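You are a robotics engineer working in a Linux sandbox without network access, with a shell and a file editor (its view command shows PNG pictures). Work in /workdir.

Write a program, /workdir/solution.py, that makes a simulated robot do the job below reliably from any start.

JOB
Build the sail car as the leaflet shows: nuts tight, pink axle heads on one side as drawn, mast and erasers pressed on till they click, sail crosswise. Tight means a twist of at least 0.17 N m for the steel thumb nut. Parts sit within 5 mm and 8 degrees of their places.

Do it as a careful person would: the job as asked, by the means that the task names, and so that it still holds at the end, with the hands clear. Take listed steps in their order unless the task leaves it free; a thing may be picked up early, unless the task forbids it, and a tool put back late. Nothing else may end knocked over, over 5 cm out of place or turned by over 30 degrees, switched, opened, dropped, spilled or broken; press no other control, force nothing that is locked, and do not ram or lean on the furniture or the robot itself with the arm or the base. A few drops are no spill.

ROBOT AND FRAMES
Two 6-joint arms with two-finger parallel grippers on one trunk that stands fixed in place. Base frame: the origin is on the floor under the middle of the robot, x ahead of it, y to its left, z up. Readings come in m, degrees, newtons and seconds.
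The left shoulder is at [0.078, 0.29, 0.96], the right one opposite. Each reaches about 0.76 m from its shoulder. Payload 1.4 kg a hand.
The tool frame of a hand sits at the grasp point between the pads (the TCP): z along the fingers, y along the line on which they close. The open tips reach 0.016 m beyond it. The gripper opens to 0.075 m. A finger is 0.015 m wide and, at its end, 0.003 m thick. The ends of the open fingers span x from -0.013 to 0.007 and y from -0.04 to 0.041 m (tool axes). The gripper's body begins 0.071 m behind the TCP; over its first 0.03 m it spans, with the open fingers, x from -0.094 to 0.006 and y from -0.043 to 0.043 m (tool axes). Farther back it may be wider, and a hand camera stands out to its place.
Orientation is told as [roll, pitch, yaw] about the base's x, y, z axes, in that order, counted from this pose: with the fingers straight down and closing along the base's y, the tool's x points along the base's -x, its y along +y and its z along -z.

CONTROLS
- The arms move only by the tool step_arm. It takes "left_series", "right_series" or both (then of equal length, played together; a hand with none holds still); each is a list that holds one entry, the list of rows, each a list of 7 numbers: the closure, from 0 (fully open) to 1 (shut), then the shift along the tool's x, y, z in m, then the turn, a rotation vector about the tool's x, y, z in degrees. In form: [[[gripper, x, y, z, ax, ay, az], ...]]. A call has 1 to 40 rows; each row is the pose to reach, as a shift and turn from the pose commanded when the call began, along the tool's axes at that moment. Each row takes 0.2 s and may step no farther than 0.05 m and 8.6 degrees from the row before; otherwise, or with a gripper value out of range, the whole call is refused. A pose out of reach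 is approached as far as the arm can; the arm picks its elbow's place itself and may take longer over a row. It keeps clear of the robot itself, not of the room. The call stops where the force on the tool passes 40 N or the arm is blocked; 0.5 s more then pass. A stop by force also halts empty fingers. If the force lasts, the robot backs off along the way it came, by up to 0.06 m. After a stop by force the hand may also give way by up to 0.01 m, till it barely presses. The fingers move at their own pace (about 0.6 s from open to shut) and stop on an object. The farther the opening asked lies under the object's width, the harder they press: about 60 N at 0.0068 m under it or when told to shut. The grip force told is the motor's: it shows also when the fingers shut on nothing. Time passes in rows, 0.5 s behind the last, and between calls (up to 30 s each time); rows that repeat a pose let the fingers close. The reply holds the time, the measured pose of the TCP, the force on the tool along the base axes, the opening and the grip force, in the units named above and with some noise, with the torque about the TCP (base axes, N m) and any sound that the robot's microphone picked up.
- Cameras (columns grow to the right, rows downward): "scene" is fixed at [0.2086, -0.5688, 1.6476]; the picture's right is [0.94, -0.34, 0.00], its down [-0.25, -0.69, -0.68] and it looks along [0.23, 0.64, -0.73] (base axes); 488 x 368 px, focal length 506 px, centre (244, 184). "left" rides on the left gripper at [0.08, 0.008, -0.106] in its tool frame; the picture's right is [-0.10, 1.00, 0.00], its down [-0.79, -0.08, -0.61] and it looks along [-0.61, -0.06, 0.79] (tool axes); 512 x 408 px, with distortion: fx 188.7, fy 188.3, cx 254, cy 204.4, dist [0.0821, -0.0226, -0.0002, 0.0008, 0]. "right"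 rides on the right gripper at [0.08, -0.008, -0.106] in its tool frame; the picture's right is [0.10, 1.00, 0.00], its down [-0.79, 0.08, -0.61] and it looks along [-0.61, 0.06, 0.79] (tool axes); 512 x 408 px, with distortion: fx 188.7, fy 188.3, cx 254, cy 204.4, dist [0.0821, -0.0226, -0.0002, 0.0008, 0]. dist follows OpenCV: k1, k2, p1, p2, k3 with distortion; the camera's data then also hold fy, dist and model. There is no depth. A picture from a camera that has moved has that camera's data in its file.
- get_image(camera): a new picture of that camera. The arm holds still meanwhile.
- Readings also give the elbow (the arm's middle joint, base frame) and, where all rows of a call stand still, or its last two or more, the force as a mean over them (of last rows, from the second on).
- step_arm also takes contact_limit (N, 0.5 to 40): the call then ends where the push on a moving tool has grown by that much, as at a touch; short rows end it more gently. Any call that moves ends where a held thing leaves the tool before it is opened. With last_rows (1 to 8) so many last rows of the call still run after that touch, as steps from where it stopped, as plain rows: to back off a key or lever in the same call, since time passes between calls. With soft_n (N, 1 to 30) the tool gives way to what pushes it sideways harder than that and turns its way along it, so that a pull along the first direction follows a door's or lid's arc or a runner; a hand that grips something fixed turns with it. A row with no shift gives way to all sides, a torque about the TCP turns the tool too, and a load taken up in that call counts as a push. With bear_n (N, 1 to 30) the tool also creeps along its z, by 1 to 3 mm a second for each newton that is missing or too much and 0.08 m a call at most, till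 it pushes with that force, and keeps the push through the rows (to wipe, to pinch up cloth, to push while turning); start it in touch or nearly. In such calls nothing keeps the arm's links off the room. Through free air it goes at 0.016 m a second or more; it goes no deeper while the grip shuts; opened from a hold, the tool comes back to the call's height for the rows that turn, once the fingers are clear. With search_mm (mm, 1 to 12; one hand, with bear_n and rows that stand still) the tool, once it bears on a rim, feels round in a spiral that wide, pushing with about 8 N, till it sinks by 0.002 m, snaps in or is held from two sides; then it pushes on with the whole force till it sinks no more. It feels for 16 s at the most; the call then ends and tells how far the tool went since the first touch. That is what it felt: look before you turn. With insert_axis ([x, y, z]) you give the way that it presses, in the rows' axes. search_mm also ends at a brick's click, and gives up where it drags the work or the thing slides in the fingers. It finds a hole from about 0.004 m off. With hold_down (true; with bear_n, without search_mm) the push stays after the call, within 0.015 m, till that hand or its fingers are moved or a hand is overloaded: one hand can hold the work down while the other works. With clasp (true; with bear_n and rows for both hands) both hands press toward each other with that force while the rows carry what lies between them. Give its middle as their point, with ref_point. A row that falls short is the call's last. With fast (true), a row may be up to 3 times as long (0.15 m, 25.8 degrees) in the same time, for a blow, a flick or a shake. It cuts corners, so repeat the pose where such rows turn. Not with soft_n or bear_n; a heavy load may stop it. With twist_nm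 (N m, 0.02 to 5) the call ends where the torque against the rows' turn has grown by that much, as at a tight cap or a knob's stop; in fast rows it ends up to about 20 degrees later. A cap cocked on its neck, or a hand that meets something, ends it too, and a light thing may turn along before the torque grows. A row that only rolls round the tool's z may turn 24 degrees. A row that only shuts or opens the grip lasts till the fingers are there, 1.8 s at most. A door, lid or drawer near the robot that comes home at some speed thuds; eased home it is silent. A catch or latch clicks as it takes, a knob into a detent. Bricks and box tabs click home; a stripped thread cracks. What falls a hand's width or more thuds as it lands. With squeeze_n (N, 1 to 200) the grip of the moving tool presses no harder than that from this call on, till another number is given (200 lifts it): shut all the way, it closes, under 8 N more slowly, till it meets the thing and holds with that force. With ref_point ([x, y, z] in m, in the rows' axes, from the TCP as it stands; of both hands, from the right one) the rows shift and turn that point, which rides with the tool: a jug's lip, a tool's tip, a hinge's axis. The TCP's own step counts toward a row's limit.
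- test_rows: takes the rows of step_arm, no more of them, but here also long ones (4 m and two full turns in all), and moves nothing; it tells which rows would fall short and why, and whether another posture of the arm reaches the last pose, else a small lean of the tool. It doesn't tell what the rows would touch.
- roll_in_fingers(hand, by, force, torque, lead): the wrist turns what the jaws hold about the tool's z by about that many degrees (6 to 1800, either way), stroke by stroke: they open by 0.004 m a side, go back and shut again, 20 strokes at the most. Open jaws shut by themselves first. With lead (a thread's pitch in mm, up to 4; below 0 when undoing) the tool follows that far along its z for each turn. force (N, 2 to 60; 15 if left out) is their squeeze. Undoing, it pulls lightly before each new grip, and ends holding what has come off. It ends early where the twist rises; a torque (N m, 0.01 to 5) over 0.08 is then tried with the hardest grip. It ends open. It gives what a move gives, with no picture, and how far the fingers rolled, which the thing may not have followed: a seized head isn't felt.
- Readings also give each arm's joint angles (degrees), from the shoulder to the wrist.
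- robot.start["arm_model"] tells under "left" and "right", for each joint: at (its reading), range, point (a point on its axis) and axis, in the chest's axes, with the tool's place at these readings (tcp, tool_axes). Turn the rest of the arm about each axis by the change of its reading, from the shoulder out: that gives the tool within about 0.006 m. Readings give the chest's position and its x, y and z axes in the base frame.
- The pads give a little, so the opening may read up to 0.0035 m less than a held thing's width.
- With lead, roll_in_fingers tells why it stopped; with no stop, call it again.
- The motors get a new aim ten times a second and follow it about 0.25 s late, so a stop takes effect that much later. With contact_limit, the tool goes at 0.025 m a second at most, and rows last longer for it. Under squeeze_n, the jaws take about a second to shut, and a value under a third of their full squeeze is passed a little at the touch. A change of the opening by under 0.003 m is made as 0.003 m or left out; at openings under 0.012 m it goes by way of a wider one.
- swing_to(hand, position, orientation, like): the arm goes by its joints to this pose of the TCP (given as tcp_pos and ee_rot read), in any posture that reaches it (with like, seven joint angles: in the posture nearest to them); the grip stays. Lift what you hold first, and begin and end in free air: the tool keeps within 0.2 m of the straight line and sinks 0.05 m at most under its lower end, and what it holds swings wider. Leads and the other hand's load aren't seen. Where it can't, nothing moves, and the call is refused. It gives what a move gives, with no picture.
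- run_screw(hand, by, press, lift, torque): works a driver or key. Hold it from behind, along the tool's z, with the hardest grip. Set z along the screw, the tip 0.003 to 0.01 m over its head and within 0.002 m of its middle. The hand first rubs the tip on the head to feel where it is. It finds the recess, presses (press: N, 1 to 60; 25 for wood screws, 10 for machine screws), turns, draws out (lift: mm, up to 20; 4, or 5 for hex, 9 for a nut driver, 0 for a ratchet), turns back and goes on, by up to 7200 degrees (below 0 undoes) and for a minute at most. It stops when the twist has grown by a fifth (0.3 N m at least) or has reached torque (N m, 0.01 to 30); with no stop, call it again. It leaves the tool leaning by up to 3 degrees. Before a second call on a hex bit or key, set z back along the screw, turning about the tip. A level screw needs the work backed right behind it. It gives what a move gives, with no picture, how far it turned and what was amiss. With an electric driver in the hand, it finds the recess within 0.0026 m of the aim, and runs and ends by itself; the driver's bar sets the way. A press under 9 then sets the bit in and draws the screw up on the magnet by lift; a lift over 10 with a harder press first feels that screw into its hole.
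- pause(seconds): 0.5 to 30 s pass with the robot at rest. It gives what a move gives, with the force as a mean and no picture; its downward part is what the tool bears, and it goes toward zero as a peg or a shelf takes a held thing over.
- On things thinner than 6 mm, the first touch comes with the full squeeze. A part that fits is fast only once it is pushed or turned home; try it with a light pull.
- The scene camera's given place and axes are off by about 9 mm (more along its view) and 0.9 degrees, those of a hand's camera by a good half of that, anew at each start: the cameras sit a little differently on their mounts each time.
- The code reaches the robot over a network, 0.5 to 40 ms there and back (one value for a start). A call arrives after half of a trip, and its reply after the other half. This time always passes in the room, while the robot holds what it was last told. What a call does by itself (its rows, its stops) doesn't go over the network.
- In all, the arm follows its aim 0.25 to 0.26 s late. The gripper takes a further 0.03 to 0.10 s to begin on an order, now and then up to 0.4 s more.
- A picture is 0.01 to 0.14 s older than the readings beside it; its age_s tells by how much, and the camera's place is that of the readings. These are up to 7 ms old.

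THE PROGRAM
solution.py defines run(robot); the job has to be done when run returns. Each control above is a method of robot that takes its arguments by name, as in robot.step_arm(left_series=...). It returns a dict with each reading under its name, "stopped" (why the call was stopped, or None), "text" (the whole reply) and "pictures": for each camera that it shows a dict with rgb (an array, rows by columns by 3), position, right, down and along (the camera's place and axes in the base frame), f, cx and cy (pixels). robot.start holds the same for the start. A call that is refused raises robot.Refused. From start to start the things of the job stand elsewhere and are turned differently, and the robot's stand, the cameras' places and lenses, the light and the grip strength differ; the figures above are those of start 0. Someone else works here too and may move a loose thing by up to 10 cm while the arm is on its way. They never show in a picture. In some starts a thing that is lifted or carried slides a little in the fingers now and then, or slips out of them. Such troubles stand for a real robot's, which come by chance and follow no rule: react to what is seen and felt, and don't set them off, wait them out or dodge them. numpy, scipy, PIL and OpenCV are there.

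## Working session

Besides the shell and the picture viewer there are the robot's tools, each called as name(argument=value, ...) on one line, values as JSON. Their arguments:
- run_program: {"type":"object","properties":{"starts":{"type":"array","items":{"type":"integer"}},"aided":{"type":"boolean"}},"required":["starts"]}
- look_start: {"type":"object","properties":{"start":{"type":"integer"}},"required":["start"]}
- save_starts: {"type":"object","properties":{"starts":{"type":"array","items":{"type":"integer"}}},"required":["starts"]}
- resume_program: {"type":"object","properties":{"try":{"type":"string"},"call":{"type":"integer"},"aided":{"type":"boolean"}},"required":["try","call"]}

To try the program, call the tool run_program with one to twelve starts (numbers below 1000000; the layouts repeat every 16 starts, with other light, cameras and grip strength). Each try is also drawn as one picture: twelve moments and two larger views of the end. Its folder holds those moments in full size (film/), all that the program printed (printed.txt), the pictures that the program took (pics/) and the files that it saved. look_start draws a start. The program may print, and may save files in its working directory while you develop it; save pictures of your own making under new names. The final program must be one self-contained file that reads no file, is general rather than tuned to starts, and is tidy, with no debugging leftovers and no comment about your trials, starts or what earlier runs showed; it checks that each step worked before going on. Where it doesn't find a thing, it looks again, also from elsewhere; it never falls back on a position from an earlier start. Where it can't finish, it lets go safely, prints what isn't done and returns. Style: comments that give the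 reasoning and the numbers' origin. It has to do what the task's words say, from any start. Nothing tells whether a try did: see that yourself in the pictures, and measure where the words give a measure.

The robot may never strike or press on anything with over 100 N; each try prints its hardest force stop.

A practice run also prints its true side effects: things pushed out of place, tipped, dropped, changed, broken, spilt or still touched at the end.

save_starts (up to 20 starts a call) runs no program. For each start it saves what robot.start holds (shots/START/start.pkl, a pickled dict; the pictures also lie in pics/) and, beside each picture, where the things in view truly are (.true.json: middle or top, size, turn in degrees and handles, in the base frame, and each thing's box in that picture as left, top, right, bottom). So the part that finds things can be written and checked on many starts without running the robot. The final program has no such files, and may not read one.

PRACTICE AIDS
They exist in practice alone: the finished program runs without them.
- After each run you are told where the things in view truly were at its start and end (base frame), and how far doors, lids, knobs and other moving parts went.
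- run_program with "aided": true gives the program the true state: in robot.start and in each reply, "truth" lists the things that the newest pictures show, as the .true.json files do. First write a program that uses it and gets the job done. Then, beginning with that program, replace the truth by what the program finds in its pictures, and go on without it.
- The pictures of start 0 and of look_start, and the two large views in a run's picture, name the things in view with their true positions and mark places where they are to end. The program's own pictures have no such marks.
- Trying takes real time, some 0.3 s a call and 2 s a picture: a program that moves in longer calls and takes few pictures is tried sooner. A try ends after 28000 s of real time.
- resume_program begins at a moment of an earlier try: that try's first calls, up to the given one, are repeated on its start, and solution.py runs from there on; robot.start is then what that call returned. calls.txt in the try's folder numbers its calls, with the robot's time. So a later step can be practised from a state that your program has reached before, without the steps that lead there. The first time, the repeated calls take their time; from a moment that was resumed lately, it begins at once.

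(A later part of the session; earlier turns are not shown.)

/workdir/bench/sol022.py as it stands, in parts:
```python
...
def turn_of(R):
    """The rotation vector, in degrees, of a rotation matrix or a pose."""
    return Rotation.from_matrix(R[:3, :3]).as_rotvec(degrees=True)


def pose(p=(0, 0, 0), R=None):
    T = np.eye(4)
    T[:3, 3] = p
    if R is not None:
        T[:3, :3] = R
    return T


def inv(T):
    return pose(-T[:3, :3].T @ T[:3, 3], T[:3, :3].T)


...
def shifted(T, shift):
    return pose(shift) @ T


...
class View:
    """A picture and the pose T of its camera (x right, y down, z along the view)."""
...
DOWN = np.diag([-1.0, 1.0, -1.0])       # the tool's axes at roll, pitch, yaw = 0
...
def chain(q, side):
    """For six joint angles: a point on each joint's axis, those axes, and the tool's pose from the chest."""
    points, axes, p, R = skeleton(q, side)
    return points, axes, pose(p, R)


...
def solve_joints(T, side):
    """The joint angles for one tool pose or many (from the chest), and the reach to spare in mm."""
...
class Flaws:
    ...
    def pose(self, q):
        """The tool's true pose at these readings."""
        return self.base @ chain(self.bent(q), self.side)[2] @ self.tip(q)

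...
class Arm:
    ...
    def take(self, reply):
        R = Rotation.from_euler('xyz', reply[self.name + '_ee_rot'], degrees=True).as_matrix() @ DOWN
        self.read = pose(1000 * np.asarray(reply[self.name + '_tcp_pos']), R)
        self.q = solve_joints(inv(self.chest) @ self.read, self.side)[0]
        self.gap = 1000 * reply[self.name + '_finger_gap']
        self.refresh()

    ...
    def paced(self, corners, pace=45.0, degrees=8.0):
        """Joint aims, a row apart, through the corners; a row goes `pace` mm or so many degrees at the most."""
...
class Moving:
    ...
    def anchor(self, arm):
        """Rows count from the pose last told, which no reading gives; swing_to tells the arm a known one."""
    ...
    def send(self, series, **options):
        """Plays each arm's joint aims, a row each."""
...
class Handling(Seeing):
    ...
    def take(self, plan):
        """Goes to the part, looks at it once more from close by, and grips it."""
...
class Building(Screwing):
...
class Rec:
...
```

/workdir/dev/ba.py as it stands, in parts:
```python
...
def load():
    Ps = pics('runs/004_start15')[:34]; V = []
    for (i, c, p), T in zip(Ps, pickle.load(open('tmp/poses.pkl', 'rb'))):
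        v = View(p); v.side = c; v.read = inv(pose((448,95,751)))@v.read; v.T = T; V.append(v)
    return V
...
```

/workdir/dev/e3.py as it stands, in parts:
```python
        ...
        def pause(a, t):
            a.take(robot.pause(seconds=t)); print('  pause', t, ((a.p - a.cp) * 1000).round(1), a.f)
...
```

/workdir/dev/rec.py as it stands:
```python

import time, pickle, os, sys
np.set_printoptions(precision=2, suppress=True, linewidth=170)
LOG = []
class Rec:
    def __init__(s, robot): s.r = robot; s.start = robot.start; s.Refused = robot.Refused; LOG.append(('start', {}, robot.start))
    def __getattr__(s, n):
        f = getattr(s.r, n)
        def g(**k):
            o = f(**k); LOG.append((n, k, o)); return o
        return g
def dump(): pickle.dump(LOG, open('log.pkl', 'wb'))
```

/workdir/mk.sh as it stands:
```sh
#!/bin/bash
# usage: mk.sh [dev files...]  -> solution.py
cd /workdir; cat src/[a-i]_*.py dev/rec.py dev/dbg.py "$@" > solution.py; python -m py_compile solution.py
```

```bash
cd /workdir; cat > /tmp/s5.py <<'E'
exec(open('/workdir/dev/lib.py').read())
log = pickle.load(open('/workdir/runs/022_start67/log.pkl','rb'))
h='left'
rd = lambda o: pose(1000*np.array(o[h+'_tcp_pos']), Rotation.from_euler('xyz', o[h+'_ee_rot'], degrees=True).as_matrix() @ DOWN)
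mount = inv(rd(log[0][2])) @ View(log[0][2]['pictures'][h]).T
for n,(name,k,o) in enumerate(log[:40]):
    if name == 'get_image':
        if k['camera']==h: T = View(o['pictures'][h]).T @ inv(mount); print(n, '  pic', T[:3,3].round(1), turn_of(T @ inv(last)).round(2))
    else: last = rd(o); print(n, name, [x for x in k if 'series' in x], o['time_s'], rd(o)[:3,3], o['left_joint angles'])
E
timeout 300 python /tmp/s5.py | cut -c1-200
```

```text
0 start [] 0.0 [ 238.1  485.8 1031.9] [-39.6, 4.6, 0.0, 87.9, 87.1, 90.6, -39.4]
1 swing_to [] 0.9 [ 238.3  485.8 1032. ] [-39.6, 4.6, 0.0, 87.9, 87.1, 90.6, -39.4]
2 swing_to [] 1.6 [ 238.3  485.8 1032. ] [-39.6, 4.6, 0.0, 88.0, 87.1, 90.6, -39.4]
3 step_arm ['left_series'] 4.7 [422.  140.7 944.4] [24.9, 27.8, 0.0, 77.0, 66.6, 84.3, -34.4]
4   pic [423.  140.1 944. ] [-0.07  0.05  0.04]
5 step_arm ['left_series'] 10.5 [307.5 300.4 996.3] [-0.1, 0.0, 0.0, 100.3, 75.0, 90.1, 0.0]
6 step_arm ['right_series'] 13.7 [307.4 299.6 996.3] [0.1, -0.1, 0.0, 100.3, 75.0, 90.0, 0.1]
8 step_arm ['right_series'] 16.8 [307.3 299.7 996.3] [0.0, -0.1, 0.0, 100.3, 75.0, 90.0, 0.1]
10 step_arm ['left_series'] 19.1 [430.2 199.6 800. ] [9.6, 41.1, 0.0, 91.0, 49.6, 89.1, 52.6]
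11   pic [428.9 198.9 799.7] [-0.08  0.01  0.04]
12 step_arm ['left_series'] 25.9 [351.5  31.  795.6] [47.7, 43.2, 0.0, 88.0, 50.3, 89.0, -58.7]
13   pic [353.3  29.6 795.6] [-0.02 -0.    0.11]
14 step_arm ['left_series'] 31.1 [308.3 300.3 997. ] [0.1, 0.1, 0.0, 100.0, 75.1, 90.3, 0.3]
15 step_arm ['right_series'] 34.2 [308.2 300.2 997.4] [0.1, 0.0, 0.0, 100.0, 75.1, 90.2, 0.3]
17 step_arm ['right_series'] 39.3 [308.1 300.2 997.4] [0.1, 0.0, 0.0, 100.0, 75.1, 90.2, 0.3]
18 step_arm ['left_series'] 43.0 [ 386.2 -144.5  808.7] [51.5, 63.7, 0.0, 46.5, 51.2, 73.5, -37.7]
19   pic [ 387.8 -145.6  808.4] [-0.04  0.01  0.05]
20 step_arm ['left_series'] 44.6 [ 385.7 -151.7  793.3] [52.1, 66.4, 0.0, 44.8, 50.0, 74.1, -36.7]
21 step_arm ['left_series'] 45.4 [ 384.2 -150.2  789.8] [52.1, 66.4, 0.0, 45.6, 49.6, 74.0, -36.7]
22 step_arm ['left_series'] 46.1 [ 383.8 -150.2  789.3] [52.2, 66.5, 0.0, 45.6, 49.6, 74.0, -36.7]
23 step_arm ['left_series'] 46.8 [ 384.4 -150.1  791.3] [52.1, 66.5, 0.0, 45.0, 50.1, 74.0, -36.7]
24 step_arm ['left_series'] 48.1 [ 382.2 -152.6  778.3] [52.3, 67.8, 0.0, 45.5, 48.5, 73.5, -36.8]
25 step_arm ['left_series'] 48.8 [ 383.4 -153.8  776.8] [52.3, 68.1, 0.0, 45.2, 48.2, 73.5, -36.8]
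26 step_arm ['left_series'] 49.5 [ 383.3 -153.6  775.8] [52.4, 68.0, 0.0, 45.6, 47.8, 73.8, -36.8]
27 step_arm ['left_series'] 50.2 [ 383.6 -153.1  775.7] [52.3, 67.9, 0.0, 45.8, 47.7, 73.8, -36.4]
28 step_arm ['left_series'] 52.0 [ 383.2 -152.1  775.8] [52.3, 67.8, 0.0, 46.0, 47.8, 73.9, -36.5]
29 step_arm ['left_series'] 53.3 [ 381.7 -150.   792. ] [52.2, 66.4, 0.0, 45.0, 50.7, 73.8, -36.5]
30 step_arm ['left_series'] 57.6 [490.9  95.5 821.7] [26.9, 41.9, 0.0, 84.1, 33.3, 100.0, 22.7]
31   pic [490.9  95.4 821.2] [-0.01  0.01  0.1 ]
33   pic [491.9  97.  820.9] [0.03 0.01 0.28]
35   pic [491.9  97.  820.9] [0.03 0.02 0.29]
37   pic [491.   95.3 820.5] [0.06 0.07 0.15]
39   pic [491.5  96.8 821. ] [0.01 0.04 0.3 ]
```

```bash
cd /workdir; cat > dev/e20.py <<'E'
def run(robot):
    robot = Rec(robot); c = Building(robot); arm = c.left; c.anchor(arm); m0 = arm.mount
    def sample(tag, n=22, dt=0.1):
        T0, q0, out = arm.read, arm.q, []
        for i in range(n):
            T = View(robot.get_image(camera='left')['pictures']['left']).T @ inv(m0)
            out.append(np.r_[T[:3, 3] - T0[:3, 3], solve_joints(inv(arm.chest) @ T, 1)[0] - arm.aim]); time.sleep(dt)
        r = robot.pause(seconds=0.5); t = r['time_s']; arm.take(r)
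        print(tag, 't', t, 'lag at reply', (q0 - arm.aim).round(2))
        for j in range(9): print('   ', 'xyz123456'[j], ' '.join('%5.2f' % o[j] for o in out))
    q = np.array([20., 35, 80, 40, 90, 10])
    c.send({arm: arm.paced([arm.aim, q])}); sample('travel')
    T = chain(arm.aim, 1)[2]
    c.send({arm: arm.paced([arm.aim, solve_joints(shifted(T, -14 * Z), 1)[0]], 9, 3)}); sample('glide 14 down')
    c.send({arm: [solve_joints(shifted(T, -16 * Z), 1)[0]]}); sample('step 2 down')
    c.send({arm: [solve_joints(shifted(T, -16 * Z + 2 * Y), 1)[0]]}); sample('step 2 y')
E
./mk.sh dev/e20.py
```

```text
(no output)
```

run_program(starts=[64])

```text
start 64: the program ran to its end; ended at 19 s after 97 calls; force stops 0; side effects: none; picture: runs/023_start64/film.png
truly, at the start (base frame, m): yellow axle pencil middle [0.378, 0.335, 0.768], turned -13.0 degrees; blue car wheel middle [0.498, 0.285, 0.776], turned 0.0 degrees; blue car wheel middle [0.473, -0.095, 0.776], turned 0.0 degrees; yellow axle pencil middle [0.618, 0.335, 0.768], turned -13.0 degrees; blue car wheel middle [0.498, 0.365, 0.776], turned 0.0 degrees; blue car wheel middle [0.473, -0.175, 0.776], turned 0.0 degrees; green car deck middle [0.383, -0.16, 0.763], turned 0.0 degrees; striped card sail middle [0.618, -0.18, 0.788], turned -90.0 degrees; white hub eraser middle [0.548, -0.095, 0.759], turned 90.0 degrees; white hub eraser middle [0.548, -0.175, 0.759], turned 90.0 degrees; steel thumb nut middle [0.357, 0.118, 0.758], turned -87.0 degrees; steel thumb nut middle [0.339, 0.057, 0.752], turned 176.0 degrees; purple mast pencil middle [0.618, -0.075, 0.832], turned -90.0 degrees; orange mast eraser middle [0.483, 0.02, 0.759], turned 169.0 degrees; car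 chassis middle [0.515, 0.095, 0.784], turned -90.0 degrees; sail car kit board middle [0.498, 0.095, 0.759], turned -90.0 degrees
truly, at the end (base frame, m): yellow axle pencil middle [0.378, 0.335, 0.768], turned -13.0 degrees; blue car wheel middle [0.498, 0.285, 0.776], turned 0.0 degrees; blue car wheel middle [0.473, -0.095, 0.776], turned 0.0 degrees; yellow axle pencil middle [0.618, 0.335, 0.768], turned -13.0 degrees; blue car wheel middle [0.498, 0.365, 0.776], turned 0.0 degrees; blue car wheel middle [0.473, -0.175, 0.776], turned 0.0 degrees; green car deck middle [0.383, -0.16, 0.763], turned 0.0 degrees; striped card sail middle [0.618, -0.18, 0.788], turned -90.0 degrees; white hub eraser middle [0.548, -0.095, 0.759], turned 90.0 degrees; white hub eraser middle [0.548, -0.175, 0.759], turned 90.0 degrees; steel thumb nut middle [0.357, 0.118, 0.758], turned -87.0 degrees; steel thumb nut middle [0.339, 0.057, 0.752], turned 176.0 degrees; purple mast pencil middle [0.618, -0.075, 0.832], turned -90.0 degrees; orange mast eraser middle [0.483, 0.02, 0.759], turned 169.0 degrees; car chassis middle [0.515, 0.095, 0.784], turned -90.0 degrees; sail car kit board middle [0.498, 0.095, 0.759], turned -90.0 degrees
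06 -0.07 -0.07 -0.07 -0.17 -0.17 -0.17 -0.17 -0.17 -0.17 -0.17 -0.17 -0.17 -0.18 -0.18
    y -0.23 -0.23 -0.23 -0.23 -0.23 -0.23 -0.23 -0.23 -0.23 -0.23 -0.23 -0.22 -0.22 -0.22 -0.22 -0.22 -0.22 -0.22 -0.12 -0.12 -0.12 -0.13
    z -0.45 -0.44 -0.44 -0.45 -0.45 -0.45 -0.45 -0.45 -0.45 -0.45 -0.46 -0.56 -0.56 -0.56 -0.56 -0.56 -0.57 -0.57 -0.57 -0.57 -0.58 -0.58
    1  0.04  0.04  0.04  0.04  0.04  0.04  0.04  0.04  0.04  0.04  0.04  0.05  0.05  0.05  0.05  0.05  0.05  0.05  0.04  0.04  0.04  0.04
    2 -0.26 -0.27 -0.27 -0.26 -0.26 -0.26 -0.26 -0.26 -0.26 -0.26 -0.26 -0.28 -0.28 -0.28 -0.28 -0.28 -0.27 -0.27 -0.28 -0.28 -0.28 -0.28
    3 -0.87 -0.87 -0.87 -0.87 -0.87 -0.87 -0.87 -0.87 -0.87 -0.87 -0.88 -0.83 -0.83 -0.83 -0.83 -0.83 -0.83 -0.83 -0.82 -0.82 -0.82 -0.82
    4  0.93  0.93  0.93  0.93  0.93  0.93  0.93  0.93  0.94  0.94  0.94  0.91  0.91  0.91  0.91  0.91  0.91  0.91  0.91  0.91  0.91  0.91
    5 -0.21 -0.21 -0.21 -0.21 -0.21 -0.21 -0.21 -0.21 -0.21 -0.21 -0.21 -0.21 -0.21 -0.21 -0.21 -0.21 -0.21 -0.21 -0.21 -0.21 -0.21 -0.22
    6  0.39  0.39  0.39  0.39  0.39  0.39  0.39  0.39  0.39  0.39  0.39  0.39  0.39  0.39  0.39  0.39  0.39  0.39  0.38  0.38  0.38  0.37
step 2 y t 19.1 lag at reply [ 0.14 -0.21 -0.67  0.72 -0.16  0.38]
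    x  0.08 -0.09 -0.22 -0.24 -0.25 -0.25 -0.25 -0.25 -0.25 -0.25 -0.26 -0.26 -0.26 -0.26 -0.28 -0.28 -0.28 -0.28 -0.28 -0.28 -0.28 -0.28
    y  0.29  0.05  0.30  0.32  0.32  0.33  0.33  0.33  0.33  0.33  0.33  0.33  0.33  0.33  0.10  0.10  0.10  0.10  0.10  0.10  0.10  0.10
    z -0.44 -0.47 -0.85 -1.00 -1.01 -1.01 -1.02 -1.02 -1.02 -1.02 -1.02 -1.02 -1.03 -1.03 -1.26 -1.26 -1.26 -1.26 -1.26 -1.26 -1.26 -1.26
    1  0.11  0.15  0.13  0.13  0.13  0.13  0.12  0.12  0.12  0.12  0.13  0.13  0.13  0.13  0.15  0.15  0.15  0.15  0.15  0.15  0.15  0.15
    2 -0.10 -0.14 -0.14 -0.12 -0.11 -0.11 -0.11 -0.11 -0.11 -0.11 -0.10 -0.10 -0.10 -0.10 -0.07 -0.07 -0.07 -0.07 -0.07 -0.07 -0.07 -0.07
    3 -0.79 -0.70 -0.63 -0.64 -0.64 -0.65 -0.65 -0.65 -0.65 -0.65 -0.65 -0.65 -0.65 -0.65 -0.66 -0.66 -0.66 -0.66 -0.66 -0.66 -0.66 -0.66
    4  0.83  0.75  0.71  0.72  0.73  0.73  0.74  0.74  0.74  0.74  0.74  0.74  0.74  0.74  0.73  0.73  0.73  0.73  0.73  0.73  0.73  0.73
    5 -0.15 -0.14 -0.14 -0.14 -0.14 -0.14 -0.14 -0.14 -0.14 -0.14 -0.14 -0.14 -0.14 -0.14 -0.14 -0.14 -0.14 -0.14 -0.14 -0.14 -0.14 -0.14
    6  0.38  0.39  0.39  0.39  0.39  0.39  0.39  0.39  0.39  0.39  0.39  0.39  0.39  0.39  0.41  0.41  0.41  0.41  0.41  0.41  0.41  0.41
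```

```bash
cd /workdir && ls && wc -l src/* && cat mk.sh && cat runs/023_start64/printed.txt | head -120
```

```text
__pycache__
bench
dev
mk.sh
pics
runs
shots
solution.py
src
start0
tmp
   102 src/a_head.py
   495 src/b_vision.py
    68 src/c_kin.py
   271 src/d_kit.py
   223 src/e_arm.py
   186 src/f_move.py
   311 src/g_see.py
   376 src/h_handle.py
   567 src/i_build.py
  2599 total
#!/bin/bash
# usage: mk.sh [dev files...]  -> solution.py
cd /workdir; cat src/[a-i]_*.py dev/rec.py dev/dbg.py "$@" > solution.py; python -m py_compile solution.py
travel t 6.2 lag at reply [ 0.05 -0.08 -0.47  0.67 -0.21  0.41]
    x -0.16 -0.14 -0.14 -0.13 -0.13 -0.13 -0.13 -0.13 -0.13 -0.13 -0.13 -0.13 -0.13 -0.13 -0.13 -0.13 -0.13 -0.13 -0.13 -0.13 -0.13 -0.13
    y -0.14 -0.15 -0.15 -0.05 -0.05 -0.05 -0.15 -0.15 -0.15 -0.15 -0.15 -0.16 -0.16 -0.16 -0.17 -0.17 -0.17 -0.17 -0.17 -0.17 -0.17 -0.17
    z -0.56 -0.43 -0.31 -0.30 -0.30 -0.30 -0.30 -0.30 -0.30 -0.30 -0.30 -0.30 -0.29 -0.29 -0.29 -0.29 -0.29 -0.29 -0.29 -0.29 -0.29 -0.29
    1  0.08  0.07  0.07  0.06  0.06  0.06  0.07  0.07  0.07  0.07  0.07  0.07  0.07  0.07  0.07  0.07  0.07  0.07  0.07  0.07  0.07  0.07
    2 -0.02 -0.03 -0.04 -0.05 -0.05 -0.05 -0.05 -0.05 -0.05 -0.05 -0.05 -0.05 -0.05 -0.05 -0.05 -0.05 -0.05 -0.05 -0.05 -0.05 -0.05 -0.05
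    3 -0.46 -0.46 -0.46 -0.45 -0.45 -0.45 -0.46 -0.46 -0.46 -0.46 -0.46 -0.46 -0.46 -0.45 -0.45 -0.45 -0.45 -0.45 -0.45 -0.45 -0.45 -0.45
    4  0.67  0.67  0.67  0.67  0.67  0.67  0.67  0.67  0.67  0.67  0.67  0.67  0.67  0.66  0.66  0.66  0.66  0.66  0.66  0.66  0.66  0.66
    5 -0.19 -0.20 -0.21 -0.21 -0.21 -0.21 -0.21 -0.21 -0.21 -0.21 -0.21 -0.21 -0.21 -0.21 -0.21 -0.21 -0.21 -0.21 -0.21 -0.21 -0.21 -0.21
    6  0.43  0.44  0.44  0.43  0.43  0.43  0.44  0.44  0.44  0.44  0.44  0.44  0.44  0.44  0.44  0.44  0.44  0.44  0.44  0.44  0.44  0.44
glide 14 down t 10.8 lag at reply [ 0.02 -0.21 -0.61  0.75 -0.19  0.37]
    x -0.24 -0.36 -0.44 -0.44 -0.44 -0.44 -0.44 -0.44 -0.44 -0.44 -0.44 -0.44 -0.44 -0.44 -0.44 -0.44 -0.44 -0.44 -0.44 -0.44 -0.44 -0.44
    y  0.08 -0.19 -0.30 -0.29 -0.29 -0.29 -0.29 -0.29 -0.30 -0.30 -0.30 -0.30 -0.30 -0.30 -0.30 -0.30 -0.30 -0.30 -0.30 -0.30 -0.30 -0.30
    z -0.33 -0.32 -0.19 -0.18 -0.18 -0.18 -0.18 -0.18 -0.18 -0.18 -0.18 -0.19 -0.19 -0.19 -0.19 -0.19 -0.19 -0.19 -0.19 -0.19 -0.19 -0.19
    1 -0.00  0.04  0.05  0.05  0.05  0.05  0.05  0.05  0.05  0.05  0.05  0.05  0.05  0.05  0.05  0.05  0.05  0.05  0.05  0.05  0.05  0.05
    2 -0.20 -0.21 -0.24 -0.24 -0.24 -0.24 -0.24 -0.24 -0.24 -0.24 -0.24 -0.24 -0.24 -0.24 -0.24 -0.24 -0.24 -0.24 -0.24 -0.24 -0.24 -0.24
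    3 -0.55 -0.54 -0.52 -0.52 -0.52 -0.52 -0.52 -0.52 -0.52 -0.52 -0.52 -0.52 -0.52 -0.52 -0.52 -0.52 -0.52 -0.52 -0.52 -0.52 -0.52 -0.52
    4  0.74  0.73  0.73  0.72  0.72  0.72  0.72  0.72  0.72  0.72  0.72  0.72  0.72  0.72  0.72  0.72  0.72  0.72  0.72  0.73  0.73  0.73
    5 -0.24 -0.23 -0.23 -0.22 -0.22 -0.22 -0.22 -0.22 -0.23 -0.22 -0.22 -0.23 -0.23 -0.23 -0.23 -0.23 -0.23 -0.23 -0.23 -0.23 -0.23 -0.23
    6  0.38  0.38  0.39  0.40  0.40  0.40  0.40  0.40  0.39  0.39  0.39  0.39  0.39  0.39  0.39  0.39  0.39  0.39  0.39  0.39  0.39  0.39
step 2 down t 15.0 lag at reply [ 0.04 -0.35 -0.82  0.91 -0.15  0.37]
    x -0.06 -0.06 -0.06 -0.06 -0.06 -0.06 -0.06 -0.06 -0.07 -0.07 -0.07 -0.17 -0.17 -0.17 -0.17 -0.17 -0.17 -0.17 -0.17 -0.17 -0.18 -0.18
    y -0.23 -0.23 -0.23 -0.23 -0.23 -0.23 -0.23 -0.23 -0.23 -0.23 -0.23 -0.22 -0.22 -0.22 -0.22 -0.22 -0.22 -0.22 -0.12 -0.12 -0.12 -0.13
    z -0.45 -0.44 -0.44 -0.45 -0.45 -0.45 -0.45 -0.45 -0.45 -0.45 -0.46 -0.56 -0.56 -0.56 -0.56 -0.56 -0.57 -0.57 -0.57 -0.57 -0.58 -0.58
    1  0.04  0.04  0.04  0.04  0.04  0.04  0.04  0.04  0.04  0.04  0.04  0.05  0.05  0.05  0.05  0.05  0.05  0.05  0.04  0.04  0.04  0.04
    2 -0.26 -0.27 -0.27 -0.26 -0.26 -0.26 -0.26 -0.26 -0.26 -0.26 -0.26 -0.28 -0.28 -0.28 -0.28 -0.28 -0.27 -0.27 -0.28 -0.28 -0.28 -0.28
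    3 -0.87 -0.87 -0.87 -0.87 -0.87 -0.87 -0.87 -0.87 -0.87 -0.87 -0.88 -0.83 -0.83 -0.83 -0.83 -0.83 -0.83 -0.83 -0.82 -0.82 -0.82 -0.82
    4  0.93  0.93  0.93  0.93  0.93  0.93  0.93  0.93  0.94  0.94  0.94  0.91  0.91  0.91  0.91  0.91  0.91  0.91  0.91  0.91  0.91  0.91
    5 -0.21 -0.21 -0.21 -0.21 -0.21 -0.21 -0.21 -0.21 -0.21 -0.21 -0.21 -0.21 -0.21 -0.21 -0.21 -0.21 -0.21 -0.21 -0.21 -0.21 -0.21 -0.22
    6  0.39  0.39  0.39  0.39  0.39  0.39  0.39  0.39  0.39  0.39  0.39  0.39  0.39  0.39  0.39  0.39  0.39  0.39  0.38  0.38  0.38  0.37
step 2 y t 19.1 lag at reply [ 0.14 -0.21 -0.67  0.72 -0.16  0.38]
    x  0.08 -0.09 -0.22 -0.24 -0.25 -0.25 -0.25 -0.25 -0.25 -0.25 -0.26 -0.26 -0.26 -0.26 -0.28 -0.28 -0.28 -0.28 -0.28 -0.28 -0.28 -0.28
    y  0.29  0.05  0.30  0.32  0.32  0.33  0.33  0.33  0.33  0.33  0.33  0.33  0.33  0.33  0.10  0.10  0.10  0.10  0.10  0.10  0.10  0.10
    z -0.44 -0.47 -0.85 -1.00 -1.01 -1.01 -1.02 -1.02 -1.02 -1.02 -1.02 -1.02 -1.03 -1.03 -1.26 -1.26 -1.26 -1.26 -1.26 -1.26 -1.26 -1.26
    1  0.11  0.15  0.13  0.13  0.13  0.13  0.12  0.12  0.12  0.12  0.13  0.13  0.13  0.13  0.15  0.15  0.15  0.15  0.15  0.15  0.15  0.15
    2 -0.10 -0.14 -0.14 -0.12 -0.11 -0.11 -0.11 -0.11 -0.11 -0.11 -0.10 -0.10 -0.10 -0.10 -0.07 -0.07 -0.07 -0.07 -0.07 -0.07 -0.07 -0.07
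    3 -0.79 -0.70 -0.63 -0.64 -0.64 -0.65 -0.65 -0.65 -0.65 -0.65 -0.65 -0.65 -0.65 -0.65 -0.66 -0.66 -0.66 -0.66 -0.66 -0.66 -0.66 -0.66
    4  0.83  0.75  0.71  0.72  0.73  0.73  0.74  0.74  0.74  0.74  0.74  0.74  0.74  0.74  0.73  0.73  0.73  0.73  0.73  0.73  0.73  0.73
    5 -0.15 -0.14 -0.14 -0.14 -0.14 -0.14 -0.14 -0.14 -0.14 -0.14 -0.14 -0.14 -0.14 -0.14 -0.14 -0.14 -0.14 -0.14 -0.14 -0.14 -0.14 -0.14
    6  0.38  0.39  0.39  0.39  0.39  0.39  0.39  0.39  0.39  0.39  0.39  0.39  0.39  0.39  0.41  0.41  0.41  0.41  0.41  0.41  0.41  0.41
```

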